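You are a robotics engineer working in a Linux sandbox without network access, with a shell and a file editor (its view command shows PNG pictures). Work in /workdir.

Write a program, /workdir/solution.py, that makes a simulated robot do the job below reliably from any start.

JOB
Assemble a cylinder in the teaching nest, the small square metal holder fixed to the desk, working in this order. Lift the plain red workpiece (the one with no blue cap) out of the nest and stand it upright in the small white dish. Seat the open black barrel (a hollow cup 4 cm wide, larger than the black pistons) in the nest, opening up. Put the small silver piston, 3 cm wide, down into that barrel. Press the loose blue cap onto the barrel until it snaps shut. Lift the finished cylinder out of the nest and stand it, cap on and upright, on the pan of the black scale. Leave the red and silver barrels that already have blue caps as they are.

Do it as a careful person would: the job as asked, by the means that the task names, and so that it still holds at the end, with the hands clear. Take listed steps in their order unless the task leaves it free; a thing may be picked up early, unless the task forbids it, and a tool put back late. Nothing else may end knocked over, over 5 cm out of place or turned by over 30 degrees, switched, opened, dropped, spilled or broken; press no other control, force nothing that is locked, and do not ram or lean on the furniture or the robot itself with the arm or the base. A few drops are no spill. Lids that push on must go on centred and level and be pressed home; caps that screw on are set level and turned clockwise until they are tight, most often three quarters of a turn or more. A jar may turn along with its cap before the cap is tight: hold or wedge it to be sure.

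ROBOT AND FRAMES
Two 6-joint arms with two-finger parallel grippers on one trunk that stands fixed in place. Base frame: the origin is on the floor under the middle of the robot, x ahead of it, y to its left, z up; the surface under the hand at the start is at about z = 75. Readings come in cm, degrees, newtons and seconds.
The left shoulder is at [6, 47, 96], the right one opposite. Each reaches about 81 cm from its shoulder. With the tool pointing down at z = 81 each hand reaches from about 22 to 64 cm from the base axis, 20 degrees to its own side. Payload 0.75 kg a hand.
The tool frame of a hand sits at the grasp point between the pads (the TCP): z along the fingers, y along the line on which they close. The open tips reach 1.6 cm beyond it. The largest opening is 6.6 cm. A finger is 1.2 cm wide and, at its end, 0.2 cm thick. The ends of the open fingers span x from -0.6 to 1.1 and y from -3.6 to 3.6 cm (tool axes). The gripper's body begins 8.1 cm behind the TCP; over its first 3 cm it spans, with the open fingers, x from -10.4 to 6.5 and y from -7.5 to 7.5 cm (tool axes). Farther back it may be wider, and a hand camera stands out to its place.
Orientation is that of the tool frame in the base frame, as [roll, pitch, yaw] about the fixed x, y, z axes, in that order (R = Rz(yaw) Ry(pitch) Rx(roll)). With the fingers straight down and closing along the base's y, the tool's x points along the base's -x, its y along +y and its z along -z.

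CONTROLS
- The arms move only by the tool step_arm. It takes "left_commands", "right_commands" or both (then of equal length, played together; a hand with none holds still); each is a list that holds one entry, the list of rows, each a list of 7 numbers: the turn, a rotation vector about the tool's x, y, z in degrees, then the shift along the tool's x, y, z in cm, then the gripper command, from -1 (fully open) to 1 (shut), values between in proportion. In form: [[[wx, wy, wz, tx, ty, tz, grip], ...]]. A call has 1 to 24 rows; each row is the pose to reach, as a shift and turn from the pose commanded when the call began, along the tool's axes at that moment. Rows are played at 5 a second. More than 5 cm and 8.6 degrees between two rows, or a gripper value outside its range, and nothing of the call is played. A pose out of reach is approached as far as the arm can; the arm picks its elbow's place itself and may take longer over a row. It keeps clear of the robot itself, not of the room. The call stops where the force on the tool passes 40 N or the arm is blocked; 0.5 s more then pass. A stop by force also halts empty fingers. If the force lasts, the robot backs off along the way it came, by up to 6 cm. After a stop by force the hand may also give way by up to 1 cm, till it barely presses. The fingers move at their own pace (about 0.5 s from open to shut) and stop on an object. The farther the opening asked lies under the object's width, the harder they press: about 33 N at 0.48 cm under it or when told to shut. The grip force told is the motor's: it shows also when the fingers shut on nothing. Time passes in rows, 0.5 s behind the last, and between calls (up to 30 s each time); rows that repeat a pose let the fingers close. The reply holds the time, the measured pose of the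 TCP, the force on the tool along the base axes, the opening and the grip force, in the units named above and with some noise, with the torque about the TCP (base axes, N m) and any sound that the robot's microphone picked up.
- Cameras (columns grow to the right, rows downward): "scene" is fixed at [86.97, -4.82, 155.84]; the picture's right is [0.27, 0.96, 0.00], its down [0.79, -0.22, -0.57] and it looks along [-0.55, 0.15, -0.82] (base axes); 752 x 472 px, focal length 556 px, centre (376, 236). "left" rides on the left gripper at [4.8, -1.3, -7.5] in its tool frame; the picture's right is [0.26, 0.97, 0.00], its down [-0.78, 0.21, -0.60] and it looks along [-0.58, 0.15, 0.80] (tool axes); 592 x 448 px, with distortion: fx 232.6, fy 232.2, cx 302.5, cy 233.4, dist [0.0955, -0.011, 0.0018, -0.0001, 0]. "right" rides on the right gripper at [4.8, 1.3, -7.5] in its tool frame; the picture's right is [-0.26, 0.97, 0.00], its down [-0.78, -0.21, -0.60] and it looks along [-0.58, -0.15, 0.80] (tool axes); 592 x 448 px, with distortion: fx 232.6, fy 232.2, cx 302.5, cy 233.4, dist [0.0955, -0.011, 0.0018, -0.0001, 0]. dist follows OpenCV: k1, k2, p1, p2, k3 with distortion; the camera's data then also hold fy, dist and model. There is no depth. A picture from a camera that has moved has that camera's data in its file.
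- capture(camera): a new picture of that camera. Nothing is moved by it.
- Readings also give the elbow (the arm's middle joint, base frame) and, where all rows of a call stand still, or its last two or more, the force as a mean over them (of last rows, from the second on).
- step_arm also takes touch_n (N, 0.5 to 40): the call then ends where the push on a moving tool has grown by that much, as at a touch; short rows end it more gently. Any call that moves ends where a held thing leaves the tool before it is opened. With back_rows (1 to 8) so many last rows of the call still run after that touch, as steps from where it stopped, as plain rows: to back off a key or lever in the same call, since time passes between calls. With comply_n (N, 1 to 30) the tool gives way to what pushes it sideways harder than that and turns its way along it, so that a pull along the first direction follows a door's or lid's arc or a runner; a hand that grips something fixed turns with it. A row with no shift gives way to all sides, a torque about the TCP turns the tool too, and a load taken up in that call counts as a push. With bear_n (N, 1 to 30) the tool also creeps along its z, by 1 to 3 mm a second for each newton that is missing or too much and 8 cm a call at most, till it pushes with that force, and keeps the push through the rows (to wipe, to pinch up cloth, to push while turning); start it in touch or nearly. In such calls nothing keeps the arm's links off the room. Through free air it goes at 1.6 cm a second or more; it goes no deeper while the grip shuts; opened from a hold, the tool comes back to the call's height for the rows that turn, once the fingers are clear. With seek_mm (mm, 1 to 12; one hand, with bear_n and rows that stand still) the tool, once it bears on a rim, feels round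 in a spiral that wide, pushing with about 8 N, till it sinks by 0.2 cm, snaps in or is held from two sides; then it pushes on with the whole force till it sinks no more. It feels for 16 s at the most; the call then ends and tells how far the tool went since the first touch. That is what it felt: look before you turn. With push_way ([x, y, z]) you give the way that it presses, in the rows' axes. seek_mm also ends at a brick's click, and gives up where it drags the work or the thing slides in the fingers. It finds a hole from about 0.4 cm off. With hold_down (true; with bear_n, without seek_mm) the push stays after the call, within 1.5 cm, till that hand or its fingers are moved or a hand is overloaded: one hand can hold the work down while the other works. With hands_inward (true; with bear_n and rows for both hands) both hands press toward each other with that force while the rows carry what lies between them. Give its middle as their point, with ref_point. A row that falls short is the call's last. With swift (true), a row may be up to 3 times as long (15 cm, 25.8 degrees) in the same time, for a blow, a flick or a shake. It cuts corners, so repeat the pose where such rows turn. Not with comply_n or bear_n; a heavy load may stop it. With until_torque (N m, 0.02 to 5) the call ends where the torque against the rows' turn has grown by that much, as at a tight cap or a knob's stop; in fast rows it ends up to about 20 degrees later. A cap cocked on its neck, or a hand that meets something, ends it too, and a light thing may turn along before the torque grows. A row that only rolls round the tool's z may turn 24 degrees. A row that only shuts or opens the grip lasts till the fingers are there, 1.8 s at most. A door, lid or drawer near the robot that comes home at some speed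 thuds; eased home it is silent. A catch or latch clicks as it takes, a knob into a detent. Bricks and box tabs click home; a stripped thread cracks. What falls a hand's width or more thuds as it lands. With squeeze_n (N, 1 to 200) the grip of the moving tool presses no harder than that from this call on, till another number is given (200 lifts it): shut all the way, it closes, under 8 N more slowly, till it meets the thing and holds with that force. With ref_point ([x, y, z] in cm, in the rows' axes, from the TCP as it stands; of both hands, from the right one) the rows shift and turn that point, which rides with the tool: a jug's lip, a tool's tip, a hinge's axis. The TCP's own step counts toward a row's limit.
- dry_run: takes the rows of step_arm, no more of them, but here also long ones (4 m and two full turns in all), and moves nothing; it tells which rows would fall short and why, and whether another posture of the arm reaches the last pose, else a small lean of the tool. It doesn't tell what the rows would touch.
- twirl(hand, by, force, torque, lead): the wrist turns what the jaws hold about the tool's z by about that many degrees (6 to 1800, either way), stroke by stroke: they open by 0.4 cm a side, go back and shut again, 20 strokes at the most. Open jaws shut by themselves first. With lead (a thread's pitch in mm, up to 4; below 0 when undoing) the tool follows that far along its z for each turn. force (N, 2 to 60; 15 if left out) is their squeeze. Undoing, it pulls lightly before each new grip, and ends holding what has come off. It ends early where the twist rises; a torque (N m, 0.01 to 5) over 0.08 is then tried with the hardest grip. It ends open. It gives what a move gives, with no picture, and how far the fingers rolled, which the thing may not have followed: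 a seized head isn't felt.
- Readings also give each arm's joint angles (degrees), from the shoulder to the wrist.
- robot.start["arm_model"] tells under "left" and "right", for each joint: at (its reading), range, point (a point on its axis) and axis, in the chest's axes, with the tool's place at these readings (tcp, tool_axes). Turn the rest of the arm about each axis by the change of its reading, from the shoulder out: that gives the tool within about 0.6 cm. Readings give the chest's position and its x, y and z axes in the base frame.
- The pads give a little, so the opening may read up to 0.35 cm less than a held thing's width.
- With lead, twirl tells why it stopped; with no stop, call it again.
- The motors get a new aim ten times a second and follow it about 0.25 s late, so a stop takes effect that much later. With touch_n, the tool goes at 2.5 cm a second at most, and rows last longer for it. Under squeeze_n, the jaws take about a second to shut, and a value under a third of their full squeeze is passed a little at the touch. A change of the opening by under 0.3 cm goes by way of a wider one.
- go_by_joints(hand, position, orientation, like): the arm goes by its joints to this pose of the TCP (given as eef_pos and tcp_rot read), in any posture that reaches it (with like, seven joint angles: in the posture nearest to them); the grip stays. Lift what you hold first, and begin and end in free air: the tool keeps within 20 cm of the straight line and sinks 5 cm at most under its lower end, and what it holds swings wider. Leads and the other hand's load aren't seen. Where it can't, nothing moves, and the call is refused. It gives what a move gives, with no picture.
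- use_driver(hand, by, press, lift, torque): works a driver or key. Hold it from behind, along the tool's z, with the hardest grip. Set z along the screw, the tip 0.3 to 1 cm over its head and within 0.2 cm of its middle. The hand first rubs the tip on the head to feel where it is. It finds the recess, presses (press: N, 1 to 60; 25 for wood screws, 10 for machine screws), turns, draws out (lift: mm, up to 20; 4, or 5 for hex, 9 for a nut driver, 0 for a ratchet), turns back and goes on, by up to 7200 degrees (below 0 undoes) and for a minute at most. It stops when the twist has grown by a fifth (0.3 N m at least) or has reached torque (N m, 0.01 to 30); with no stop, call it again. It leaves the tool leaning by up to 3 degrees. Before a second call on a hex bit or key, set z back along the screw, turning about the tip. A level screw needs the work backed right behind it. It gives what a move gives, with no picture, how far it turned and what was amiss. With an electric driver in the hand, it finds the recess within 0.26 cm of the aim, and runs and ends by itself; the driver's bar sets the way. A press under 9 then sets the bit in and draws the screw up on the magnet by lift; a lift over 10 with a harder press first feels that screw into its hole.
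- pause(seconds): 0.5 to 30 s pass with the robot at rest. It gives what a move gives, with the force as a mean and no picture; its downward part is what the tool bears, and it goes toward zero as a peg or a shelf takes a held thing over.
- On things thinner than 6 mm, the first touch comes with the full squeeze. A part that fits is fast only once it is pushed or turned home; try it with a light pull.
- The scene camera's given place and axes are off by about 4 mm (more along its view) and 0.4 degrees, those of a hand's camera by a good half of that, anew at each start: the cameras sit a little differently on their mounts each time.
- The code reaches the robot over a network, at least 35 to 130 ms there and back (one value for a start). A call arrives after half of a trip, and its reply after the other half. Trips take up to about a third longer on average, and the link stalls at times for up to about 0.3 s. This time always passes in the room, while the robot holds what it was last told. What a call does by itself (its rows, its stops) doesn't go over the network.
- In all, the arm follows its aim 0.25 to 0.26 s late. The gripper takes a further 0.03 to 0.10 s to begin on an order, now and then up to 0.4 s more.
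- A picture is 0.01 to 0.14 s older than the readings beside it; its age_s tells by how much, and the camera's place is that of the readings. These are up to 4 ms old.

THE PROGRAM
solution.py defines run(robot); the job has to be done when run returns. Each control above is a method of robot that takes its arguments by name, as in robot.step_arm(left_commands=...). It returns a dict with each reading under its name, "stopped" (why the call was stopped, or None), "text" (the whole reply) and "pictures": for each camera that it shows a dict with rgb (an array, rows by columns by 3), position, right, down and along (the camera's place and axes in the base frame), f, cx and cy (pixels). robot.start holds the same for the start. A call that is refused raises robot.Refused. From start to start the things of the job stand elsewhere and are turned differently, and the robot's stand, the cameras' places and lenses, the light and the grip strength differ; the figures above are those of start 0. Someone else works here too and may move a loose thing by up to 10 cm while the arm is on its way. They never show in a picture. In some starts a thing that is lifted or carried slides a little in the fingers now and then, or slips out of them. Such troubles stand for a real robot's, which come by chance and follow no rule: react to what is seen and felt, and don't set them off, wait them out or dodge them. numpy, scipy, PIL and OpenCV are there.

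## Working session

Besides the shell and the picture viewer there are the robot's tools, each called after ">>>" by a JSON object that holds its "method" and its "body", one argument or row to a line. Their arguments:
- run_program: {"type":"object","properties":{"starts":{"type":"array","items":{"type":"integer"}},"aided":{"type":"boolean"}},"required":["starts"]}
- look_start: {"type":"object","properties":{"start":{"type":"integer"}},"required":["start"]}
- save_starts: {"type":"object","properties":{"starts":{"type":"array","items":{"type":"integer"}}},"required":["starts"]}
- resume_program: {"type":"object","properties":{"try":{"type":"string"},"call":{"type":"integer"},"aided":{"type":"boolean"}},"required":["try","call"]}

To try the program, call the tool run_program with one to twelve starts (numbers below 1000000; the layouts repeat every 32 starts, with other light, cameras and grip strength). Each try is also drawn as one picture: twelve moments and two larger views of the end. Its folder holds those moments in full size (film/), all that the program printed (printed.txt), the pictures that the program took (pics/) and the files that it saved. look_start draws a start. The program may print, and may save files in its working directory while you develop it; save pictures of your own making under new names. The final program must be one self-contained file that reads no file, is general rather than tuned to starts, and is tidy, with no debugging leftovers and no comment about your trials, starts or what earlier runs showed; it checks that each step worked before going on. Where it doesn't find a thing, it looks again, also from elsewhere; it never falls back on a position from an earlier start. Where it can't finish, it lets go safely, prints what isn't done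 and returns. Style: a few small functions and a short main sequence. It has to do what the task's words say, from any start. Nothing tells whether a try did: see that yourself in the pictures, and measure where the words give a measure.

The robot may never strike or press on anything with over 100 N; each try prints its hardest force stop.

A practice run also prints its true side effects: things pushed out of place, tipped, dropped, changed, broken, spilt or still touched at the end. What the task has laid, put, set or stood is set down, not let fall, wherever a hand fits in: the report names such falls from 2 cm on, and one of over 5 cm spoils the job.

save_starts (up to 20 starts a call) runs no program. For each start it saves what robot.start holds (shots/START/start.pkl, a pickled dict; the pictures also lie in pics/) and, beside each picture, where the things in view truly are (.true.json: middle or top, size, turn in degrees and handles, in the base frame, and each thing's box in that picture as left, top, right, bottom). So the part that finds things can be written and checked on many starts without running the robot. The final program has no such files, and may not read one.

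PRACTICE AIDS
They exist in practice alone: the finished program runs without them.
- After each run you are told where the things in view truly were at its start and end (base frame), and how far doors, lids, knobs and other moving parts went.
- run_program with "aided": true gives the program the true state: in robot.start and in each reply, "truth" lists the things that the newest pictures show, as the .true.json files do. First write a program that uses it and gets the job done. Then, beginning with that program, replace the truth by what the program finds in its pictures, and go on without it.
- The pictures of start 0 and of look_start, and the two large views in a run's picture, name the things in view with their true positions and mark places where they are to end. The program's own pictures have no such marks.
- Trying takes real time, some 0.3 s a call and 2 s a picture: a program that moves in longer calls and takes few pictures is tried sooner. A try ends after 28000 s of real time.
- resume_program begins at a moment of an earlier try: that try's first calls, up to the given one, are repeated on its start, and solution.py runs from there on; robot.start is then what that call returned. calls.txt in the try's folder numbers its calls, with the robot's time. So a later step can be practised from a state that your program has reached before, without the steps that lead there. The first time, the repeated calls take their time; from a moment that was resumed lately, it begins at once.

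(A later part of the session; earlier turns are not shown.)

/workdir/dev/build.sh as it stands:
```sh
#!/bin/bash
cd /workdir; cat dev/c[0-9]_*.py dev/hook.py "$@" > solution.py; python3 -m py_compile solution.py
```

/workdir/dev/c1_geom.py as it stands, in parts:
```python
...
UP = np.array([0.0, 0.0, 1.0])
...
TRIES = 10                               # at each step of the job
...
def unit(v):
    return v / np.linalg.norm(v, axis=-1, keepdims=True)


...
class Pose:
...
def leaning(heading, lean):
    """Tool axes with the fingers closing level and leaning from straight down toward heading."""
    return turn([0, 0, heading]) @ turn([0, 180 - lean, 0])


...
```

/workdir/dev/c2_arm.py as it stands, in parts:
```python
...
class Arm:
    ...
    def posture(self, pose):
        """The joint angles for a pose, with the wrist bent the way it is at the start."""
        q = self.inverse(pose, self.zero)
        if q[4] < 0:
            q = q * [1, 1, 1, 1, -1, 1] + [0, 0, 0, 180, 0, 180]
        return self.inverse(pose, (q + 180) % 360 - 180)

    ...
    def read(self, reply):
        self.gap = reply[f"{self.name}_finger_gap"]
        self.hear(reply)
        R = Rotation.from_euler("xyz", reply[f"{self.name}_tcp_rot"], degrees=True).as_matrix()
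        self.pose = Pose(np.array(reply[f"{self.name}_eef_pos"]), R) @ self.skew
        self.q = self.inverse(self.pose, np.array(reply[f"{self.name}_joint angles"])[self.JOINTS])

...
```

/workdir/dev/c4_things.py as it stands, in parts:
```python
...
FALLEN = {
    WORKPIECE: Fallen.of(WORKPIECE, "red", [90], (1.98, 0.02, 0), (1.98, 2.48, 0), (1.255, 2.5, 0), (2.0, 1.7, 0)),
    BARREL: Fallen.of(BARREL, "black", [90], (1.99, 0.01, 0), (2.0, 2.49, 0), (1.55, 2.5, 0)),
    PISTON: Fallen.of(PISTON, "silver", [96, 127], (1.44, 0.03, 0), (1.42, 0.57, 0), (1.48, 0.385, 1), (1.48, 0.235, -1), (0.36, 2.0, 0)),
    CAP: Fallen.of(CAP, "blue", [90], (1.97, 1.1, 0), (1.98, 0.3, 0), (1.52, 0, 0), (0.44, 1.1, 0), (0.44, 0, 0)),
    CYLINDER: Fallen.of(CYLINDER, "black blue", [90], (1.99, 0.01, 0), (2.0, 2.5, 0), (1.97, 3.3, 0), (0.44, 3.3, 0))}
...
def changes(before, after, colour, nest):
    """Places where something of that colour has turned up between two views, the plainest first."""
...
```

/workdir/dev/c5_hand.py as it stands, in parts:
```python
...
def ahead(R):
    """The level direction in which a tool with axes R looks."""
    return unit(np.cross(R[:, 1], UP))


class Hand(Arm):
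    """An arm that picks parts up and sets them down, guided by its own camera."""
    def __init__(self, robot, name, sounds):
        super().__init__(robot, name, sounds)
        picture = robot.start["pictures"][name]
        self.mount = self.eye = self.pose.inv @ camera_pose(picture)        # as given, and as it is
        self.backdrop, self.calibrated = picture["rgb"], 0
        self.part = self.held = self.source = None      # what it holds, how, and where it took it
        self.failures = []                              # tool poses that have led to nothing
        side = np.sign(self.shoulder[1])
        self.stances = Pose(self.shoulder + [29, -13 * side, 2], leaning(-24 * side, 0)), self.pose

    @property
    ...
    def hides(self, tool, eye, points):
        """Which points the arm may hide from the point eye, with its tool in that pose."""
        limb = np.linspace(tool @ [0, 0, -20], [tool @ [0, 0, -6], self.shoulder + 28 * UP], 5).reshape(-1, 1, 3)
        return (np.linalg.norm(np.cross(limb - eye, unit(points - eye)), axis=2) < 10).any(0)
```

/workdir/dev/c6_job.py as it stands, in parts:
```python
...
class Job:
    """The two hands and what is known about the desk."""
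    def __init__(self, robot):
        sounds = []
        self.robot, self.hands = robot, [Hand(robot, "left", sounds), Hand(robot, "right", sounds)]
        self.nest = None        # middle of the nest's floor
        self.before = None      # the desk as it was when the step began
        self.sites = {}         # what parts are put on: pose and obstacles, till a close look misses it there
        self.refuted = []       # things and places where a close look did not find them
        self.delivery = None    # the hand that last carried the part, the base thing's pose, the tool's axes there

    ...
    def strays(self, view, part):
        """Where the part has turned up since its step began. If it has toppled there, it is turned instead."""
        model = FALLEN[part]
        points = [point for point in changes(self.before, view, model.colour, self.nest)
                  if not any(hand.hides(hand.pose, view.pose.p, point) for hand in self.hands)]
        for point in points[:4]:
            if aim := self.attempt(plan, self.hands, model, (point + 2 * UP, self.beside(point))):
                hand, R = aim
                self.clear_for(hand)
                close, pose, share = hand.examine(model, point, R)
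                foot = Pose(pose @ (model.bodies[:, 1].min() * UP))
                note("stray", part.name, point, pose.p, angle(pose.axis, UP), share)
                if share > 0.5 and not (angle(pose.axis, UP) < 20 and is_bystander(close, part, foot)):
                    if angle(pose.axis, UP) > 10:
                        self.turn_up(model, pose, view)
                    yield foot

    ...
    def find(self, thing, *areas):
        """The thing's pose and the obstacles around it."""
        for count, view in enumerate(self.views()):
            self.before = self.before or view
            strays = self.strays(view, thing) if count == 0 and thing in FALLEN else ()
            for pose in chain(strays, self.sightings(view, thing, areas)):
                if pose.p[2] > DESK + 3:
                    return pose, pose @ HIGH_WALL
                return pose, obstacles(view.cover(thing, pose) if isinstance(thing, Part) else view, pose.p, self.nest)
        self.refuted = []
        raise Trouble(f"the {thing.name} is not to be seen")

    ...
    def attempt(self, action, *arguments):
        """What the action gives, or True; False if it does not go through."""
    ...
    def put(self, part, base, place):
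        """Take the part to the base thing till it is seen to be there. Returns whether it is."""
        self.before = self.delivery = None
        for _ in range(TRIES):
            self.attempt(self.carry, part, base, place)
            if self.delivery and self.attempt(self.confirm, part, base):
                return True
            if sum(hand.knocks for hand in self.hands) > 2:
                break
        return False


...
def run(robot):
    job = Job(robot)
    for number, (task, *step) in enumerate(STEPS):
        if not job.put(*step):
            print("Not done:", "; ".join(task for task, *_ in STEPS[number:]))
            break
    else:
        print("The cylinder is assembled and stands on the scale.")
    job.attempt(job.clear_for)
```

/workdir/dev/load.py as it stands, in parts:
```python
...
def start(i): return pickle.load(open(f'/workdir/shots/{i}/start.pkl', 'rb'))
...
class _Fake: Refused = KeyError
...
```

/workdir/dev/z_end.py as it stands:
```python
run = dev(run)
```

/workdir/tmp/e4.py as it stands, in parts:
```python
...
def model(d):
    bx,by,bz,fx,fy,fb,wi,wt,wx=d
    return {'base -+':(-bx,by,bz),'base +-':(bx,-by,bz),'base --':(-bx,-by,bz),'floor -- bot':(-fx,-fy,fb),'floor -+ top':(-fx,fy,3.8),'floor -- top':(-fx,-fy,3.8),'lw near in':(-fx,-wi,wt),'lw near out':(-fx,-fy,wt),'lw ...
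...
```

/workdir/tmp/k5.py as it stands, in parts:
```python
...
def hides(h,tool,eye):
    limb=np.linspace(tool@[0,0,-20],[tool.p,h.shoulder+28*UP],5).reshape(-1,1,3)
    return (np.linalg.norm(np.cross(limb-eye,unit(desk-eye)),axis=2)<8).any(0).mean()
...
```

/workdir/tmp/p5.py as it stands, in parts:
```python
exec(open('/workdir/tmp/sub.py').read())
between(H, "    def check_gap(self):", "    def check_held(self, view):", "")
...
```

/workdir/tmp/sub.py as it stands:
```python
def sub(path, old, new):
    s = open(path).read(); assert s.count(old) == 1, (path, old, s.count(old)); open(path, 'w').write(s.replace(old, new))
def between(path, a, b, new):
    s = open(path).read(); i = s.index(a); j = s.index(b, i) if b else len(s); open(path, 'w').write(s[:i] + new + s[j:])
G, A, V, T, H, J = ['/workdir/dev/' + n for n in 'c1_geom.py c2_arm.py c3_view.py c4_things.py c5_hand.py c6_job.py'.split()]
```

```bash
cd /workdir && cat > tmp/p1.py <<'EOF'
exec(open('tmp/sub.py').read())
sub(H, '''        self.stances = Pose(self.shoulder + [29, -13 * side, 2], leaning(-24 * side, 0)), self.pose
''', '''        self.stances = [Pose(self.shoulder + 32 * ahead(R) + height * UP, R)
                        for R, height in ((leaning(-24 * side, 0), 2), (leaning(-60 * side, 0), 12))]
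''')
sub(H, '''        limb = np.linspace(tool @ [0, 0, -20], [tool @ [0, 0, -6], self.shoulder + 28 * UP], 5).reshape(-1, 1, 3)
        return (np.linalg.norm(np.cross(limb - eye, unit(points - eye)), axis=2) < 10).any(0)
''', '''        limb = np.linspace(tool @ [0, 0, -20], [tool.p, self.shoulder + 28 * UP], 5).reshape(-1, 1, 3)
        return (np.linalg.norm(np.cross(limb - eye, unit(points - eye)), axis=2) < 8).any(0)
''')
sub(J, '''        points = [point for point in changes(self.before, view, model.colour, self.nest)
                  if not any(hand.hides(hand.pose, view.pose.p, point) for hand in self.hands)]
        for point in points[:4]:
''', '''        points = sorted(changes(self.before, view, model.colour, self.nest),
                        key=lambda point: any(hand.hides(hand.pose, view.pose.p, point) for hand in self.hands))
        for point in points[:4]:
''')
sub(J, '''            strays = self.strays(view, thing) if count == 0 and thing in FALLEN else ()
''', '''            strays = self.strays(view, thing) if self.tries and count == 0 and thing in FALLEN else ()
''')
sub(J, '''        self.before = None      # the desk as it was when the step began
''', '''        self.before = None      # the desk as it was when the step began
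        self.tries = 0          # at that step, so far
''')
sub(J, "        for _ in range(TRIES):\n", "        for self.tries in range(TRIES):\n")
sub(J, '''    job = Job(robot)
''', '''    job = Job(robot)
    job.attempt(job.clear_for)
''')
EOF
python3 tmp/p1.py && dev/build.sh dev/z_end.py && cat > tmp/p2.py <<'EOF'
exec(open('dev/load.py').read())
for i in (0,1,5,9):
    r=_Fake(); r.start=start(i); hs=[Hand(r,n,[]) for n in ('left','right')]
    for h in hs: print(i,h.name,h.shoulder,[(s.p,h.posture(s).round()) for s in h.stances], h.limits.T.tolist() if i==0 else '')
EOF
python3 tmp/p2.py
```

```text
0 left [ 6.02 47.   96.01] [(array([35.25, 33.98, 98.01]), array([ 24.,  -5., 112.,  -0.,  74.,  -0.])), (array([ 22.02,  19.29, 108.01]), array([60., -7., 95., -0., 93., -0.]))] [[-175.0, 175.0], [-104.0, 70.0], [2.0, 178.0], [-175.0, 175.0], [-105.0, 126.0], [-175.0, 175.0]]
0 right [  6.   -47.    96.01] [(array([ 35.23, -33.99,  98.01]), array([ 24.,  -5., 112.,   0.,  74.,  -0.])), (array([ 22.  , -19.29, 108.01]), array([60., -7., 95.,  0., 93., -0.]))] [[-175.0, 175.0], [-104.0, 70.0], [2.0, 178.0], [-175.0, 175.0], [-105.0, 126.0], [-175.0, 175.0]]
1 left [ 6.   47.   95.99] [(array([35.23, 33.98, 97.99]), array([ 24.,  -5., 112.,  -0.,  74.,  -0.])), (array([ 22.  ,  19.29, 107.99]), array([60., -7., 95., -0., 93., -0.]))] 
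1 right [  6.   -47.    95.99] [(array([ 35.23, -33.98,  97.99]), array([ 24.,  -5., 112.,  -0.,  74.,  -0.])), (array([ 22.  , -19.29, 107.99]), array([60., -7., 95., -0., 93., -0.]))] 
5 left [ 6.03 47.   96.  ] [(array([35.26, 33.98, 98.  ]), array([ 24.,  -5., 112.,  -0.,  74.,  -0.])), (array([ 22.03,  19.29, 108.  ]), array([60., -7., 95., -0., 93., -0.]))] 
5 right [  6.01 -47.    96.  ] [(array([ 35.24, -33.99,  98.  ]), array([ 24.,  -5., 112.,  -0.,  74.,  -0.])), (array([ 22.01, -19.29, 108.  ]), array([60., -7., 95., -0., 93., -0.]))] 
9 left [ 6.01 46.99 96.  ] [(array([35.24, 33.97, 98.  ]), array([ 24.,  -5., 112.,  -0.,  74.,  -0.])), (array([ 22.01,  19.28, 108.  ]), array([60., -7., 95., -0., 93., -0.]))] 
9 right [  5.99 -47.01  96.  ] [(array([ 35.22, -34.  ,  98.  ]), array([ 24.,  -5., 112.,   0.,  74.,  -0.])), (array([ 21.99, -19.3 , 108.  ]), array([60., -7., 95.,  0., 93., -0.]))] 
```

>>> {"method": "run_program", "body": {
  "starts": [1,98,109,110,111,112,113,114,115,128,129,130],
  "aided": true
}}

```text
start 1: the program ran to its end; ended at 974 s after 368 calls; force stops 0; side effects: none; picture: runs/033_start1/film.png
truly, at the start (base frame, cm): red workpiece middle [48.5, -6.5, 80.0], turned -90.0 degrees; white weighing dish top [38.4, 1.1, 75.2], turned 78.0 degrees; black cylinder barrel middle [56.9, -24.9, 76.2], turned 62.0 degrees; teaching nest on the desk top [48.5, -6.5, 78.8], turned -90.0 degrees; silver piston middle [59.7, -8.5, 76.4], turned -90.0 degrees; black cylinder barrel top [56.9, -24.9, 75.3], turned 62.0 degrees; parts scale pan top [58.8, 13.0, 76.8], turned -90.0 degrees; blue barrel cap middle [50.0, -24.0, 77.8], turned -90.0 degrees; red cylinder barrel middle [50.0, -24.0, 76.2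], turned -90.0 degrees; blue barrel cap middle [50.0, -16.0, 77.8], turned -90.0 degrees; grey workpiece pallet middle [54.5, -40.0, 75.6], turned -90.0 degrees; silver cylinder barrel middle [50.0, -16.0, 76.2], turned -90.0 degrees; white weighing dish middle [38.4, 1.1, 75.6], turned 78.0 degrees; blue barrel cap middle [65.0, -24.0, 75.5], turned -90.0 degrees; parts scale tare button middle [48.4, 7.5, 76.9], slid to -0.0 (shut 0.0, open 0.2); feed key middle [68.9, -38.0, 78.4], slid to -0.0 (shut 0.0, open 0.2)
truly, at the end (base frame, cm): red workpiece middle [38.7, 1.6, 76.6], turned -63.0 degrees; black cylinder barrel middle [57.3, 12.7, 78.0], turned 71.0 degrees; black cylinder barrel top [57.3, 12.7, 77.1], turned 71.0 degrees; parts scale pan top [58.8, 13.0, 76.8], turned -90.0 degrees; blue barrel cap middle [50.0, -24.0, 77.8], turned -90.0 degrees; red cylinder barrel middle [50.0, -24.0, 76.2], turned -90.0 degrees; blue barrel cap middle [50.0, -16.0, 77.8], turned -90.0 degrees; grey workpiece pallet middle [54.5, -40.0, 75.6], turned -90.0 degrees; silver cylinder barrel middle [50.0, -16.0, 76.2], turned -90.0 degrees; blue barrel cap middle [57.3, 12.7, 79.6], turned -85.0 degrees; parts scale middle [57.0, 13.0, 75.9], turned -90.0 degrees; cross screwdriver middle [48.5, -64.0, 76.5], turned -87.0 degrees; white weighing dish middle [38.7, 1.5, 75.6], turned 78.0 degrees; feed key middle [68.9, -38.0, 78.4], slid to -0.0 (shut 0.0, open 0.2); swing key middle [68.9, -42.5, 78.4], slid to -0.0 (shut 0.0, open 0.2); test key middle [68.9, -47.0, 78.4], slid to -0.0 (shut 0.0, open 0.2)
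truly, parts that move: parts scale tare button slides from 0 (shut) to 2 (open) mm: -0 at the start, -0 to -0 on the way, -0 at the end; feed key slides from 0 (shut) to 2 (open) mm: -0 at the start, -0 to -0 on the way, -0 at the end; swing key slides from 0 (shut) to 2 (open) mm: -0 at the start, -0 to -0 on the way, -0 at the end; test key slides from 0 (shut) to 2 (open) mm: -0 at the start, -0 to -0 on the way, -0 at the end
Setback: the finished cylinder is not at [58.1 15.  78.1]
Setback: the finished cylinder had toppled
Setback: the finished cylinder is not at [58.1 15.  78.1]
Setback: the finished cylinder had toppled
Setback: the finished cylinder is not at [58.1 15.  78.1]
Setback: the finished cylinder is not at [ 49.8 -16.3  76.5]
Setback: the finished cylinder is not at [58.1 15.  78.1]
The cylinder is assembled and stands on the scale.

start 98: the program ran to its end; ended at 486 s after 230 calls; force stops 0; side effects: none; picture: runs/033_start98/film.png
truly, at the start (base frame, cm): red workpiece middle [47.5, -6.3, 80.0], turned 172.0 degrees; white weighing dish top [29.4, 10.7, 75.2], turned 60.0 degrees; black cylinder barrel middle [56.8, -23.7, 76.2], turned -90.0 degrees; teaching nest on the desk top [48.5, -6.5, 78.8], turned -90.0 degrees; silver piston middle [59.7, -8.5, 76.4], turned -90.0 degrees; black cylinder barrel top [56.8, -23.7, 75.3], turned -90.0 degrees; parts scale pan top [58.8, 13.0, 76.8], turned -90.0 degrees; blue barrel cap middle [50.0, -24.0, 77.8], turned -90.0 degrees; red cylinder barrel middle [50.0, -24.0, 76.2], turned -90.0 degrees; blue barrel cap middle [50.0, -16.0, 77.8], turned -90.0 degrees; white weighing dish middle [29.4, 10.7, 75.6], turned 60.0 degrees; silver cylinder barrel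 middle [50.0, -16.0, 76.2], turned -90.0 degrees; grey workpiece pallet middle [54.5, -40.0, 75.6], turned -90.0 degrees; parts scale tare button middle [48.4, 7.5, 76.9], slid to -0.0 (shut 0.0, open 0.2); blue barrel cap middle [65.0, -24.0, 75.5], turned -90.0 degrees; feed key middle [68.9, -38.0, 78.4], slid to -0.0 (shut 0.0, open 0.2)
truly, at the end (base frame, cm): black cylinder barrel middle [57.4, 14.7, 78.0], turned -88.0 degrees; teaching nest on the desk top [48.5, -6.5, 78.8], turned -90.0 degrees; black cylinder barrel top [57.4, 14.7, 77.1], turned -88.0 degrees; parts scale pan top [58.8, 13.0, 76.8], turned -90.0 degrees; blue barrel cap middle [50.0, -24.0, 77.8], turned -90.0 degrees; red cylinder barrel middle [50.0, -24.0, 76.2], turned -90.0 degrees; grey workpiece pallet middle [54.5, -40.0, 75.6], turned -90.0 degrees; blue barrel cap middle [50.0, -16.0, 77.8], turned -90.0 degrees; silver cylinder barrel middle [50.0, -16.0, 76.2], turned -90.0 degrees; blue barrel cap middle [57.4, 14.7, 79.6], turned -99.0 degrees; parts scale tare button middle [48.4, 7.5, 76.9], slid to -0.0 (shut 0.0, open 0.2); parts scale middle [57.0, 13.0, 75.9], turned -90.0 degrees; cross screwdriver middle [48.5, -64.0, 76.5], turned -87.0 degrees; feed key middle [68.9, -38.0, 78.4], slid to -0.0 (shut 0.0, open 0.2); swing key middle [68.9, -42.5, 78.4], slid to -0.0 (shut 0.0, open 0.2); black piston middle [64.3, -13.5, 76.4], turned -90.0 degrees
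truly, parts that move: parts scale tare button slides from 0 (shut) to 2 (open) mm: -0 at the start, -0 to -0 on the way, -0 at the end; feed key slides from 0 (shut) to 2 (open) mm: -0 at the start, -0 to -0 on the way, -0 at the end; swing key slides from 0 (shut) to 2 (open) mm: -0 at the start, -0 to -0 on the way, -0 at the end
Setback: the right arm was stopped: stopped in row 8 (right hand): the held thing left the tool; the commanded pose is now the measured one
The cylinder is assembled and stands on the scale.

start 109: the program ran to its end; ended at 394 s after 218 calls; force stops 0; side effects: none; picture: runs/033_start109/film.png
truly, at the start (base frame, cm): red workpiece middle [48.5, -1.5, 80.0], turned -90.0 degrees; white weighing dish top [28.5, 2.6, 75.2], turned -29.0 degrees; black cylinder barrel middle [56.2, -18.0, 76.2], turned 8.0 degrees; teaching nest on the desk top [48.5, -1.5, 78.8], turned -90.0 degrees; silver piston middle [59.7, -3.5, 76.4], turned -90.0 degrees; black cylinder barrel top [56.2, -18.0, 75.3], turned 8.0 degrees; parts scale pan top [58.8, 18.0, 76.8], turned -90.0 degrees; blue barrel cap middle [50.0, -19.0, 77.8], turned -90.0 degrees; blue barrel cap middle [50.0, -11.0, 77.8], turned -90.0 degrees; red cylinder barrel middle [50.0, -19.0, 76.2], turned -90.0 degrees; silver cylinder barrel middle [50.0, -11.0, 76.2], turned -90.0 degrees; white weighing dish middle [28.5, 2.6, 75.6], turned -29.0 degrees; parts scale tare button middle [48.4, 12.5, 76.9], slid to -0.0 (shut 0.0, open 0.2); grey workpiece pallet middle [54.5, -35.0, 75.6], turned -90.0 degrees; marker pen middle [54.0, 5.0, 75.9], turned -2.0 degrees; yellow piston tray middle [62.0, -6.0, 75.8], turned -90.0 degrees
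truly, at the end (base frame, cm): red workpiece middle [28.7, 2.7, 76.6], turned -41.0 degrees; white weighing dish top [28.6, 2.6, 75.2], turned -29.0 degrees; black cylinder barrel middle [56.5, 17.6, 78.0], turned 47.0 degrees; teaching nest on the desk top [48.5, -1.5, 78.8], turned -90.0 degrees; black cylinder barrel top [56.5, 17.6, 77.1], turned 47.0 degrees; parts scale pan top [58.8, 18.0, 76.8], turned -90.0 degrees; blue barrel cap middle [50.0, -19.0, 77.8], turned -90.0 degrees; grey workpiece pallet middle [54.5, -35.0, 75.6], turned -90.0 degrees; red cylinder barrel middle [50.0, -19.0, 76.2], turned -90.0 degrees; blue barrel cap middle [56.5, 17.6, 79.6], turned -29.0 degrees; parts scale tare button middle [48.4, 12.5, 76.9], slid to -0.0 (shut 0.0, open 0.2); blue barrel cap middle [50.0, -11.0, 77.8], turned -90.0 degrees; parts scale middle [57.0, 18.0, 75.9], turned -90.0 degrees; cross screwdriver middle [48.5, -59.0, 76.5], turned -87.0 degrees; silver cylinder barrel middle [50.0, -11.0, 76.2], turned -90.0 degrees; white weighing dish middle [28.6, 2.6, 75.6], turned -29.0 degrees
truly, parts that move: parts scale tare button slides from 0 (shut) to 2 (open) mm: -0 at the start, -0 to -0 on the way, -0 at the end; feed key slides from 0 (shut) to 2 (open) mm: -0 at the start, -0 to -0 on the way, -0 at the end
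Setback: the black barrel has slid in the fingers
The cylinder is assembled and stands on the scale.

start 110: the program ran to its end; ended at 444 s after 234 calls; force stops 0; side effects: none; picture: runs/033_start110/film.png
truly, at the start (base frame, cm): red workpiece middle [53.5, -6.5, 80.0], turned -90.0 degrees; white weighing dish top [38.8, 0.7, 75.2], turned -31.0 degrees; black cylinder barrel middle [61.9, -21.0, 76.2], turned 92.0 degrees; teaching nest on the desk top [53.5, -6.5, 78.8], turned -90.0 degrees; silver piston middle [64.7, -8.5, 76.4], turned -90.0 degrees; black cylinder barrel top [61.9, -21.0, 75.3], turned 92.0 degrees; parts scale pan top [63.8, 13.0, 76.8], turned -90.0 degrees; white weighing dish middle [38.8, 0.7, 75.6], turned -31.0 degrees; parts scale tare button middle [53.4, 7.5, 76.9], slid to -0.0 (shut 0.0, open 0.2); marker pen middle [59.0, 0.0, 75.9], turned -2.0 degrees; parts scale middle [62.0, 13.0, 75.9], turned -90.0 degrees; blue barrel cap middle [55.0, -16.0, 77.8], turned -90.0 degrees; silver cylinder barrel middle [55.0, -16.0, 76.2], turned -90.0 degrees; blue barrel cap middle [55.0, -24.0, 77.8], turned -90.0 degrees; red cylinder barrel middle [55.0, -24.0, 76.2], turned -90.0 degrees; yellow piston tray middle [67.0, -11.0, 75.8], turned -90.0 degrees
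truly, at the end (base frame, cm): red workpiece middle [39.0, 0.9, 76.6], turned -59.0 degrees; white weighing dish top [38.9, 0.8, 75.2], turned -31.0 degrees; black cylinder barrel middle [62.3, 12.9, 78.0], turned 89.0 degrees; teaching nest on the desk top [53.5, -6.5, 78.8], turned -90.0 degrees; black cylinder barrel top [62.3, 12.9, 77.1], turned 89.0 degrees; parts scale pan top [63.8, 13.0, 76.8], turned -90.0 degrees; blue barrel cap middle [55.0, -24.0, 77.8], turned -90.0 degrees; red cylinder barrel middle [55.0, -24.0, 76.2], turned -90.0 degrees; blue barrel cap middle [55.0, -16.0, 77.8], turned -90.0 degrees; grey workpiece pallet middle [59.5, -40.0, 75.6], turned -90.0 degrees; silver cylinder barrel middle [55.0, -16.0, 76.2], turned -90.0 degrees; parts scale tare button middle [53.4, 7.5, 76.9], slid to -0.0 (shut 0.0, open 0.2); blue barrel cap middle [62.3, 12.9, 79.6], turned -92.0 degrees; white weighing dish middle [38.9, 0.8, 75.6], turned -31.0 degrees; parts scale middle [62.0, 13.0, 75.9], turned -90.0 degrees; cross screwdriver middle [53.5, -64.0, 76.5], turned -87.0 degrees
truly, parts that move: parts scale tare button slides from 0 (shut) to 2 (open) mm: -0 at the start, -0 to -0 on the way, -0 at the end; feed key slides from 0 (shut) to 2 (open) mm: -0 at the start, -0 to -0 on the way, -0 at the end
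Setback: the finished cylinder is not at [63.3 13.7 77.5]
The cylinder is assembled and stands on the scale.

start 111: the program ran to its end; ended at 381 s after 210 calls; force stops 0; side effects: none; picture: runs/033_start111/film.png
truly, at the start (base frame, cm): red workpiece middle [43.5, -1.5, 80.0], turned -90.0 degrees; white weighing dish top [32.3, 17.1, 75.2], turned 138.0 degrees; black cylinder barrel middle [52.2, -18.4, 76.2], turned 161.0 degrees; teaching nest on the desk top [43.5, -1.5, 78.8], turned -90.0 degrees; silver piston middle [54.7, -3.5, 76.4], turned -90.0 degrees; black cylinder barrel top [52.2, -18.4, 75.3], turned 161.0 degrees; parts scale pan top [53.8, 18.0, 76.8], turned -90.0 degrees; blue barrel cap middle [45.0, -19.0, 77.8], turned -90.0 degrees; red cylinder barrel middle [45.0, -19.0, 76.2], turned -90.0 degrees; blue barrel cap middle [45.0, -11.0, 77.8], turned -90.0 degrees; silver cylinder barrel middle [45.0, -11.0, 76.2], turned -90.0 degrees; grey workpiece pallet middle [49.5, -35.0, 75.6], turned -90.0 degrees; white weighing dish middle [32.3, 17.1, 75.6], turned 138.0 degrees; parts scale tare button middle [43.4, 12.5, 76.9], slid to -0.0 (shut 0.0, open 0.2); blue barrel cap middle [60.0, -19.0, 75.5], turned -90.0 degrees; yellow piston tray middle [57.0, -6.0, 75.8], turned -90.0 degrees
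truly, at the end (base frame, cm): red workpiece middle [32.3, 16.9, 76.6], turned -32.0 degrees; white weighing dish top [32.3, 17.1, 75.2], turned 138.0 degrees; black cylinder barrel middle [52.1, 17.8, 78.0], turned -173.0 degrees; teaching nest on the desk top [43.5, -1.5, 78.8], turned -90.0 degrees; black cylinder barrel top [52.1, 17.8, 77.1], turned -173.0 degrees; parts scale pan top [53.8, 18.0, 76.8], turned -90.0 degrees; grey workpiece pallet middle [49.5, -35.0, 75.6], turned -90.0 degrees; blue barrel cap middle [45.0, -19.0, 77.8], turned -90.0 degrees; red cylinder barrel middle [45.0, -19.0, 76.2], turned -90.0 degrees; white weighing dish middle [32.3, 17.1, 75.6], turned 138.0 degrees; blue barrel cap middle [52.1, 17.8, 79.6], turned -59.0 degrees; parts scale tare button middle [43.4, 12.5, 76.9], slid to -0.0 (shut 0.0, open 0.2); parts scale middle [52.0, 18.0, 75.9], turned -90.0 degrees; blue barrel cap middle [45.0, -11.0, 77.8], turned -90.0 degrees; silver cylinder barrel middle [45.0, -11.0, 76.2], turned -90.0 degrees; cross screwdriver middle [43.5, -59.0, 76.5], turned -87.0 degrees
truly, parts that move: parts scale tare button slides from 0 (shut) to 2 (open) mm: -0 at the start, -0 to -0 on the way, -0 at the end; feed key slides from 0 (shut) to 2 (open) mm: -0 at the start, -0 to -0 on the way, -0 at the end
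Setback: the left arm was stopped: stopped in row 13 (left hand): the held thing left the tool; the commanded pose is now the measured one
Setback: the red workpiece is not at [33.  17.3 75.4]
The cylinder is assembled and stands on the scale.

start 112: the program ran to its end; ended at 492 s after 225 calls; force stops 0; side effects: none; picture: runs/033_start112/film.png
truly, at the start (base frame, cm): red workpiece middle [48.5, -6.5, 80.0], turned -90.0 degrees; white weighing dish top [34.6, 16.2, 75.2], turned -52.0 degrees; black cylinder barrel middle [72.1, -25.7, 76.2], turned 73.0 degrees; teaching nest on the desk top [48.5, -6.5, 78.8], turned -90.0 degrees; silver piston middle [59.7, -8.5, 76.4], turned -90.0 degrees; black cylinder barrel top [72.1, -25.7, 75.3], turned 73.0 degrees; parts scale pan top [58.8, 13.0, 76.8], turned -90.0 degrees; white weighing dish middle [34.6, 16.2, 75.6], turned -52.0 degrees; parts scale tare button middle [48.4, 7.5, 76.9], slid to -0.0 (shut 0.0, open 0.2); blue barrel cap middle [50.0, -24.0, 77.8], turned -90.0 degrees; blue barrel cap middle [50.0, -16.0, 77.8], turned -90.0 degrees; red cylinder barrel middle [50.0, -24.0, 76.2], turned -90.0 degrees; silver cylinder barrel middle [50.0, -16.0, 76.2], turned -90.0 degrees; parts scale middle [57.0, 13.0, 75.9], turned -90.0 degrees; marker pen middle [54.0, 0.0, 75.9], turned -2.0 degrees; grey workpiece pallet middle [54.5, -40.0, 75.6], turned -90.0 degrees
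truly, at the end (base frame, cm): red workpiece middle [34.7, 16.3, 76.6], turned -50.0 degrees; white weighing dish top [34.7, 16.3, 75.2], turned -51.0 degrees; black cylinder barrel middle [56.2, 13.2, 78.0], turned 63.0 degrees; teaching nest on the desk top [48.5, -6.5, 78.8], turned -90.0 degrees; black cylinder barrel top [56.2, 13.2, 77.1], turned 63.0 degrees; parts scale pan top [58.8, 13.0, 76.8], turned -90.0 degrees; blue barrel cap middle [50.0, -24.0, 77.8], turned -90.0 degrees; white weighing dish middle [34.7, 16.3, 75.6], turned -51.0 degrees; red cylinder barrel middle [50.0, -24.0, 76.2], turned -90.0 degrees; grey workpiece pallet middle [54.5, -40.0, 75.6], turned -90.0 degrees; blue barrel cap middle [50.0, -16.0, 77.8], turned -90.0 degrees; silver cylinder barrel middle [50.0, -16.0, 76.2], turned -90.0 degrees; blue barrel cap middle [56.2, 13.2, 79.6], turned -90.0 degrees; parts scale tare button middle [48.4, 7.5, 76.9], slid to -0.0 (shut 0.0, open 0.2); parts scale middle [57.0, 13.0, 75.9], turned -90.0 degrees; cross screwdriver middle [48.5, -64.0, 76.5], turned -87.0 degrees
truly, parts that move: parts scale tare button slides from 0 (shut) to 2 (open) mm: -0 at the start, -0 to -0 on the way, -0 at the end; feed key slides from 0 (shut) to 2 (open) mm: -0 at the start, -0 to -0 on the way, -0 at the end; swing key slides from 0 (shut) to 2 (open) mm: -0 at the start, -0 to -0 on the way, -0 at the end; test key slides from 0 (shut) to 2 (open) mm: -0 at the start, -0 to -0 on the way, -0 at the end
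Setback: the left arm does not reach [ 47.9 -12.4  82.1]
Setback: the left arm does not reach [ 47.9 -11.9  82.5]
Setback: the finished cylinder is not at [ 47.5 -10.3  75.2]
The cylinder is assembled and stands on the scale.

start 113: the program ran to its end; ended at 334 s after 183 calls; force stops 0; side effects: none; picture: runs/033_start113/film.png
truly, at the start (base frame, cm): red workpiece middle [48.5, -1.5, 80.0], turned -90.0 degrees; white weighing dish top [26.2, 11.9, 75.2], turned 77.0 degrees; black cylinder barrel middle [70.4, -24.9, 76.2], turned -101.0 degrees; teaching nest on the desk top [48.5, -1.5, 78.8], turned -90.0 degrees; silver piston middle [59.7, -3.5, 76.4], turned -90.0 degrees; black cylinder barrel top [70.4, -24.9, 75.3], turned -101.0 degrees; parts scale pan top [58.8, 18.0, 76.8], turned -90.0 degrees; blue barrel cap middle [50.0, -19.0, 77.8], turned -90.0 degrees; red cylinder barrel middle [50.0, -19.0, 76.2], turned -90.0 degrees; blue barrel cap middle [50.0, -11.0, 77.8], turned -90.0 degrees; grey workpiece pallet middle [54.5, -35.0, 75.6], turned -90.0 degrees; white weighing dish middle [26.2, 11.9, 75.6], turned 77.0 degrees; silver cylinder barrel middle [50.0, -11.0, 76.2], turned -90.0 degrees; blue barrel cap middle [65.0, -19.0, 75.5], turned -90.0 degrees; feed key middle [68.9, -33.0, 78.4], slid to -0.0 (shut 0.0, open 0.2); parts scale tare button middle [48.4, 12.5, 76.9], slid to -0.0 (shut 0.0, open 0.2)
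truly, at the end (base frame, cm): red workpiece middle [26.4, 12.3, 76.6], turned -51.0 degrees; white weighing dish top [26.3, 12.1, 75.2], turned 77.0 degrees; black cylinder barrel middle [57.6, 17.9, 78.0], turned -63.0 degrees; teaching nest on the desk top [48.5, -1.5, 78.8], turned -90.0 degrees; black cylinder barrel top [57.6, 17.9, 77.1], turned -63.0 degrees; parts scale pan top [58.8, 18.0, 76.8], turned -90.0 degrees; blue barrel cap middle [50.0, -19.0, 77.8], turned -90.0 degrees; grey workpiece pallet middle [54.5, -35.0, 75.6], turned -90.0 degrees; red cylinder barrel middle [50.0, -19.0, 76.2], turned -90.0 degrees; white weighing dish middle [26.3, 12.1, 75.6], turned 77.0 degrees; parts scale tare button middle [48.4, 12.5, 76.9], slid to -0.0 (shut 0.0, open 0.2); blue barrel cap middle [57.6, 17.9, 79.6], turned -28.0 degrees; blue barrel cap middle [50.0, -11.0, 77.8], turned -90.0 degrees; parts scale middle [57.0, 18.0, 75.9], turned -90.0 degrees; silver cylinder barrel middle [50.0, -11.0, 76.2], turned -90.0 degrees; cross screwdriver middle [48.5, -59.0, 76.5], turned -87.0 degrees
truly, parts that move: feed key slides from 0 (shut) to 2 (open) mm: -0 at the start, -0 to -0 on the way, -0 at the end; parts scale tare button slides from 0 (shut) to 2 (open) mm: -0 at the start, -0 to -0 on the way, -0 at the end; swing key slides from 0 (shut) to 2 (open) mm: -0 at the start, -0 to -0 on the way, -0 at the end; test key slides from 0 (shut) to 2 (open) mm: -0 at the start, -0 to -0 on the way, -0 at the end
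The cylinder is assembled and stands on the scale.

start 114: the program ran to its end; ended at 324 s after 185 calls; force stops 0; side effects: none; picture: runs/033_start114/film.png
truly, at the start (base frame, cm): red workpiece middle [48.5, -1.5, 80.0], turned -90.0 degrees; white weighing dish top [35.5, 19.2, 75.2], turned 11.0 degrees; black cylinder barrel middle [56.2, -16.7, 76.2], turned -25.0 degrees; teaching nest on the desk top [48.5, -1.5, 78.8], turned -90.0 degrees; silver piston middle [59.7, -3.5, 76.4], turned -90.0 degrees; black cylinder barrel top [56.2, -16.7, 75.3], turned -25.0 degrees; parts scale pan top [58.8, 18.0, 76.8], turned -90.0 degrees; blue barrel cap middle [50.0, -11.0, 77.8], turned -90.0 degrees; blue barrel cap middle [50.0, -19.0, 77.8], turned -90.0 degrees; silver cylinder barrel middle [50.0, -11.0, 76.2], turned -90.0 degrees; red cylinder barrel middle [50.0, -19.0, 76.2], turned -90.0 degrees; white weighing dish middle [35.5, 19.2, 75.6], turned 11.0 degrees; marker pen middle [54.0, 5.0, 75.9], turned -2.0 degrees; parts scale tare button middle [48.4, 12.5, 76.9], slid to -0.0 (shut 0.0, open 0.2); yellow piston tray middle [62.0, -6.0, 75.8], turned -90.0 degrees; grey workpiece pallet middle [54.5, -35.0, 75.6], turned -90.0 degrees
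truly, at the end (base frame, cm): red workpiece middle [35.7, 18.9, 76.6], turned -55.0 degrees; white weighing dish top [35.5, 19.2, 75.2], turned 11.0 degrees; black cylinder barrel middle [57.4, 17.7, 78.0], turned -1.0 degrees; teaching nest on the desk top [48.5, -1.5, 78.8], turned -90.0 degrees; black cylinder barrel top [57.4, 17.7, 77.1], turned -1.0 degrees; parts scale pan top [58.8, 18.0, 76.8], turned -90.0 degrees; white weighing dish middle [35.5, 19.2, 75.6], turned 11.0 degrees; blue barrel cap middle [50.0, -19.0, 77.8], turned -90.0 degrees; grey workpiece pallet middle [54.5, -35.0, 75.6], turned -90.0 degrees; red cylinder barrel middle [50.0, -19.0, 76.2], turned -90.0 degrees; parts scale tare button middle [48.4, 12.5, 76.9], slid to -0.0 (shut 0.0, open 0.2); blue barrel cap middle [57.4, 17.7, 79.6], turned -83.0 degrees; blue barrel cap middle [50.0, -11.0, 77.8], turned -90.0 degrees; parts scale middle [57.0, 18.0, 75.9], turned -90.0 degrees; cross screwdriver middle [48.5, -59.0, 76.5], turned -87.0 degrees; silver cylinder barrel middle [50.0, -11.0, 76.2], turned -90.0 degrees
truly, parts that move: parts scale tare button slides from 0 (shut) to 2 (open) mm: -0 at the start, -0 to -0 on the way, -0 at the end
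The cylinder is assembled and stands on the scale.

start 115: the program ran to its end; ended at 331 s after 185 calls; force stops 0; side effects: none; picture: runs/033_start115/film.png
truly, at the start (base frame, cm): red workpiece middle [42.9, 4.0, 80.0], turned -164.0 degrees; white weighing dish top [27.3, 15.0, 75.2], turned -43.0 degrees; black cylinder barrel middle [53.7, -15.1, 76.2], turned 65.0 degrees; teaching nest on the desk top [43.5, 3.5, 78.8], turned -90.0 degrees; silver piston middle [54.7, 1.5, 76.4], turned -90.0 degrees; black cylinder barrel top [53.7, -15.1, 75.3], turned 65.0 degrees; parts scale pan top [53.8, 23.0, 76.8], turned -90.0 degrees; parts scale tare button middle [43.4, 17.5, 76.9], slid to -0.0 (shut 0.0, open 0.2); white weighing dish middle [27.3, 15.0, 75.6], turned -43.0 degrees; parts scale middle [52.0, 23.0, 75.9], turned -90.0 degrees; marker pen middle [49.0, 10.0, 75.9], turned -2.0 degrees; blue barrel cap middle [45.0, -14.0, 77.8], turned -90.0 degrees; blue barrel cap middle [45.0, -6.0, 77.8], turned -90.0 degrees; red cylinder barrel middle [45.0, -14.0, 76.2], turned -90.0 degrees; silver cylinder barrel middle [45.0, -6.0, 76.2], turned -90.0 degrees; black piston middle [59.3, 1.5, 76.4], turned -90.0 degrees
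truly, at the end (base frame, cm): red workpiece middle [27.5, 14.7, 76.6], turned 174.0 degrees; white weighing dish top [27.3, 14.9, 75.2], turned -43.0 degrees; black cylinder barrel middle [52.3, 22.9, 78.0], turned 90.0 degrees; teaching nest on the desk top [43.5, 3.5, 78.8], turned -90.0 degrees; silver piston middle [52.3, 22.9, 78.2], turned -63.0 degrees; black cylinder barrel top [52.3, 22.9, 77.1], turned 90.0 degrees; parts scale pan top [53.8, 23.0, 76.8], turned -90.0 degrees; grey workpiece pallet middle [49.5, -30.0, 75.6], turned -90.0 degrees; blue barrel cap middle [52.3, 22.9, 79.6], turned -27.0 degrees; parts scale tare button middle [43.4, 17.5, 76.9], slid to -0.0 (shut 0.0, open 0.2); parts scale middle [52.0, 23.0, 75.9], turned -90.0 degrees; cross screwdriver middle [43.5, -54.0, 76.5], turned -87.0 degrees; blue barrel cap middle [45.0, -14.0, 77.8], turned -90.0 degrees; white weighing dish middle [27.3, 14.9, 75.6], turned -43.0 degrees; red cylinder barrel middle [45.0, -14.0, 76.2], turned -90.0 degrees; swing key middle [63.9, -32.5, 78.4], slid to -0.0 (shut 0.0, open 0.2)
truly, parts that move: parts scale tare button slides from 0 (shut) to 2 (open) mm: -0 at the start, -0 to -0 on the way, -0 at the end; swing key slides from 0 (shut) to 2 (open) mm: -0 at the start, -0 to -0 on the way, -0 at the end; test key slides from 0 (shut) to 2 (open) mm: -0 at the start, -0 to -0 on the way, -0 at the end; feed key slides from 0 (shut) to 2 (open) mm: -0 at the start, -0 to -0 on the way, -0 at the end
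The cylinder is assembled and stands on the scale.

start 128: the program ran to its end; ended at 331 s after 187 calls; force stops 0; side effects: none; picture: runs/033_start128/film.png
truly, at the start (base frame, cm): red workpiece middle [48.5, 3.5, 80.0], turned -90.0 degrees; white weighing dish top [38.7, 11.0, 75.2], turned -53.0 degrees; black cylinder barrel middle [59.0, -11.1, 76.2], turned -79.0 degrees; teaching nest on the desk top [48.5, 3.5, 78.8], turned -90.0 degrees; silver piston middle [59.7, 1.5, 76.4], turned -90.0 degrees; black cylinder barrel top [59.0, -11.1, 75.3], turned -79.0 degrees; parts scale pan top [58.8, 23.0, 76.8], turned -90.0 degrees; blue barrel cap middle [50.0, -14.0, 77.8], turned -90.0 degrees; white weighing dish middle [38.7, 11.0, 75.6], turned -53.0 degrees; blue barrel cap middle [50.0, -6.0, 77.8], turned -90.0 degrees; red cylinder barrel middle [50.0, -14.0, 76.2], turned -90.0 degrees; parts scale tare button middle [48.4, 17.5, 76.9], slid to -0.0 (shut 0.0, open 0.2); silver cylinder barrel middle [50.0, -6.0, 76.2], turned -90.0 degrees; marker pen middle [54.0, 10.0, 75.9], turned -2.0 degrees; grey workpiece pallet middle [54.5, -30.0, 75.6], turned -90.0 degrees; parts scale middle [57.0, 23.0, 75.9], turned -90.0 degrees
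truly, at the end (base frame, cm): red workpiece middle [38.8, 10.6, 76.6], turned -79.0 degrees; white weighing dish top [38.8, 10.9, 75.2], turned -53.0 degrees; black cylinder barrel middle [57.6, 22.6, 78.0], turned -59.0 degrees; teaching nest on the desk top [48.5, 3.5, 78.8], turned -90.0 degrees; black cylinder barrel top [57.6, 22.6, 77.1], turned -59.0 degrees; parts scale pan top [58.8, 23.0, 76.8], turned -90.0 degrees; parts scale tare button middle [48.4, 17.5, 76.9], slid to -0.0 (shut 0.0, open 0.2); grey workpiece pallet middle [54.5, -30.0, 75.6], turned -90.0 degrees; blue barrel cap middle [57.6, 22.6, 79.6], turned -92.0 degrees; blue barrel cap middle [50.0, -14.0, 77.8], turned -90.0 degrees; cross screwdriver middle [48.5, -54.0, 76.5], turned -87.0 degrees; parts scale middle [57.0, 23.0, 75.9], turned -90.0 degrees; white weighing dish middle [38.8, 10.9, 75.6], turned -53.0 degrees; red cylinder barrel middle [50.0, -14.0, 76.2], turned -90.0 degrees; blue barrel cap middle [50.0, -6.0, 77.8], turned -90.0 degrees; marker pen middle [54.0, 10.0, 75.9], turned -2.0 degrees
truly, parts that move: parts scale tare button slides from 0 (shut) to 2 (open) mm: -0 at the start, -0 to -0 on the way, -0 at the end; feed key slides from 0 (shut) to 2 (open) mm: -0 at the start, -0 to -0 on the way, -0 at the end; swing key slides from 0 (shut) to 2 (open) mm: -0 at the start, -0 to -0 on the way, -0 at the end
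The cylinder is assembled and stands on the scale.

start 129: the program ran to its end; ended at 332 s after 189 calls; force stops 0; side effects: none; picture: runs/033_start129/film.png
truly, at the start (base frame, cm): red workpiece middle [48.5, -6.5, 80.0], turned -90.0 degrees; white weighing dish top [38.4, 1.1, 75.2], turned 78.0 degrees; black cylinder barrel middle [56.9, -24.9, 76.2], turned 62.0 degrees; teaching nest on the desk top [48.5, -6.5, 78.8], turned -90.0 degrees; silver piston middle [59.7, -8.5, 76.4], turned -90.0 degrees; black cylinder barrel top [56.9, -24.9, 75.3], turned 62.0 degrees; parts scale pan top [58.8, 13.0, 76.8], turned -90.0 degrees; blue barrel cap middle [50.0, -24.0, 77.8], turned -90.0 degrees; blue barrel cap middle [50.0, -16.0, 77.8], turned -90.0 degrees; white weighing dish middle [38.4, 1.1, 75.6], turned 78.0 degrees; red cylinder barrel middle [50.0, -24.0, 76.2], turned -90.0 degrees; silver cylinder barrel middle [50.0, -16.0, 76.2], turned -90.0 degrees; parts scale tare button middle [48.4, 7.5, 76.9], slid to -0.0 (shut 0.0, open 0.2); marker pen middle [54.0, 0.0, 75.9], turned -2.0 degrees; grey workpiece pallet middle [54.5, -40.0, 75.6], turned -90.0 degrees; yellow piston tray middle [62.0, -11.0, 75.8], turned -90.0 degrees
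truly, at the end (base frame, cm): red workpiece middle [38.6, 1.4, 76.6], turned -63.0 degrees; white weighing dish top [38.5, 1.2, 75.2], turned 78.0 degrees; black cylinder barrel middle [58.0, 12.8, 78.0], turned 123.0 degrees; teaching nest on the desk top [48.5, -6.5, 78.8], turned -90.0 degrees; black cylinder barrel top [58.0, 12.8, 77.1], turned 123.0 degrees; parts scale pan top [58.8, 13.0, 76.8], turned -90.0 degrees; blue barrel cap middle [50.0, -24.0, 77.8], turned -90.0 degrees; red cylinder barrel middle [50.0, -24.0, 76.2], turned -90.0 degrees; grey workpiece pallet middle [54.5, -40.0, 75.6], turned -90.0 degrees; blue barrel cap middle [50.0, -16.0, 77.8], turned -90.0 degrees; silver cylinder barrel middle [50.0, -16.0, 76.2], turned -90.0 degrees; blue barrel cap middle [58.0, 12.8, 79.6], turned -52.0 degrees; parts scale tare button middle [48.4, 7.5, 76.9], slid to -0.0 (shut 0.0, open 0.2); parts scale middle [57.0, 13.0, 75.9], turned -90.0 degrees; cross screwdriver middle [48.5, -64.0, 76.5], turned -87.0 degrees; white weighing dish middle [38.5, 1.2, 75.6], turned 78.0 degrees
truly, parts that move: parts scale tare button slides from 0 (shut) to 2 (open) mm: -0 at the start, -0 to -0 on the way, -0 at the end; feed key slides from 0 (shut) to 2 (open) mm: -0 at the start, -0 to -0 on the way, -0 at the end
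The cylinder is assembled and stands on the scale.

start 130: the program ran to its end; ended at 323 s after 180 calls; force stops 0; side effects: none; picture: runs/033_start130/film.png
truly, at the start (base frame, cm): red workpiece middle [47.5, -6.3, 80.0], turned 172.0 degrees; white weighing dish top [29.4, 10.7, 75.2], turned 60.0 degrees; black cylinder barrel middle [56.8, -23.7, 76.2], turned -90.0 degrees; teaching nest on the desk top [48.5, -6.5, 78.8], turned -90.0 degrees; silver piston middle [59.7, -8.5, 76.4], turned -90.0 degrees; black cylinder barrel top [56.8, -23.7, 75.3], turned -90.0 degrees; parts scale pan top [58.8, 13.0, 76.8], turned -90.0 degrees; white weighing dish middle [29.4, 10.7, 75.6], turned 60.0 degrees; parts scale tare button middle [48.4, 7.5, 76.9], slid to -0.0 (shut 0.0, open 0.2); blue barrel cap middle [50.0, -24.0, 77.8], turned -90.0 degrees; blue barrel cap middle [50.0, -16.0, 77.8], turned -90.0 degrees; red cylinder barrel middle [50.0, -24.0, 76.2], turned -90.0 degrees; marker pen middle [54.0, 0.0, 75.9], turned -2.0 degrees; parts scale middle [57.0, 13.0, 75.9], turned -90.0 degrees; silver cylinder barrel middle [50.0, -16.0, 76.2], turned -90.0 degrees; grey workpiece pallet middle [54.5, -40.0, 75.6], turned -90.0 degrees
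truly, at the end (base frame, cm): red workpiece middle [29.6, 11.1, 76.6], turned -153.0 degrees; white weighing dish top [29.5, 10.9, 75.2], turned 60.0 degrees; black cylinder barrel middle [57.4, 12.4, 78.0], turned -33.0 degrees; teaching nest on the desk top [48.5, -6.5, 78.8], turned -90.0 degrees; black cylinder barrel top [57.4, 12.4, 77.1], turned -33.0 degrees; parts scale pan top [58.8, 13.0, 76.8], turned -90.0 degrees; blue barrel cap middle [50.0, -24.0, 77.8], turned -90.0 degrees; red cylinder barrel middle [50.0, -24.0, 76.2], turned -90.0 degrees; grey workpiece pallet middle [54.5, -40.0, 75.6], turned -90.0 degrees; blue barrel cap middle [50.0, -16.0, 77.8], turned -90.0 degrees; silver cylinder barrel middle [50.0, -16.0, 76.2], turned -90.0 degrees; white weighing dish middle [29.5, 10.9, 75.6], turned 60.0 degrees; blue barrel cap middle [57.4, 12.4, 79.6], turned -36.0 degrees; parts scale tare button middle [48.4, 7.5, 76.9], slid to -0.0 (shut 0.0, open 0.2); parts scale middle [57.0, 13.0, 75.9], turned -90.0 degrees; cross screwdriver middle [48.5, -64.0, 76.5], turned -87.0 degrees
truly, parts that move: parts scale tare button slides from 0 (shut) to 2 (open) mm: -0 at the start, -0 to -0 on the way, -0 at the end; feed key slides from 0 (shut) to 2 (open) mm: -0 at the start, -0 to -0 on the way, -0 at the end
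The cylinder is assembled and stands on the scale.
```

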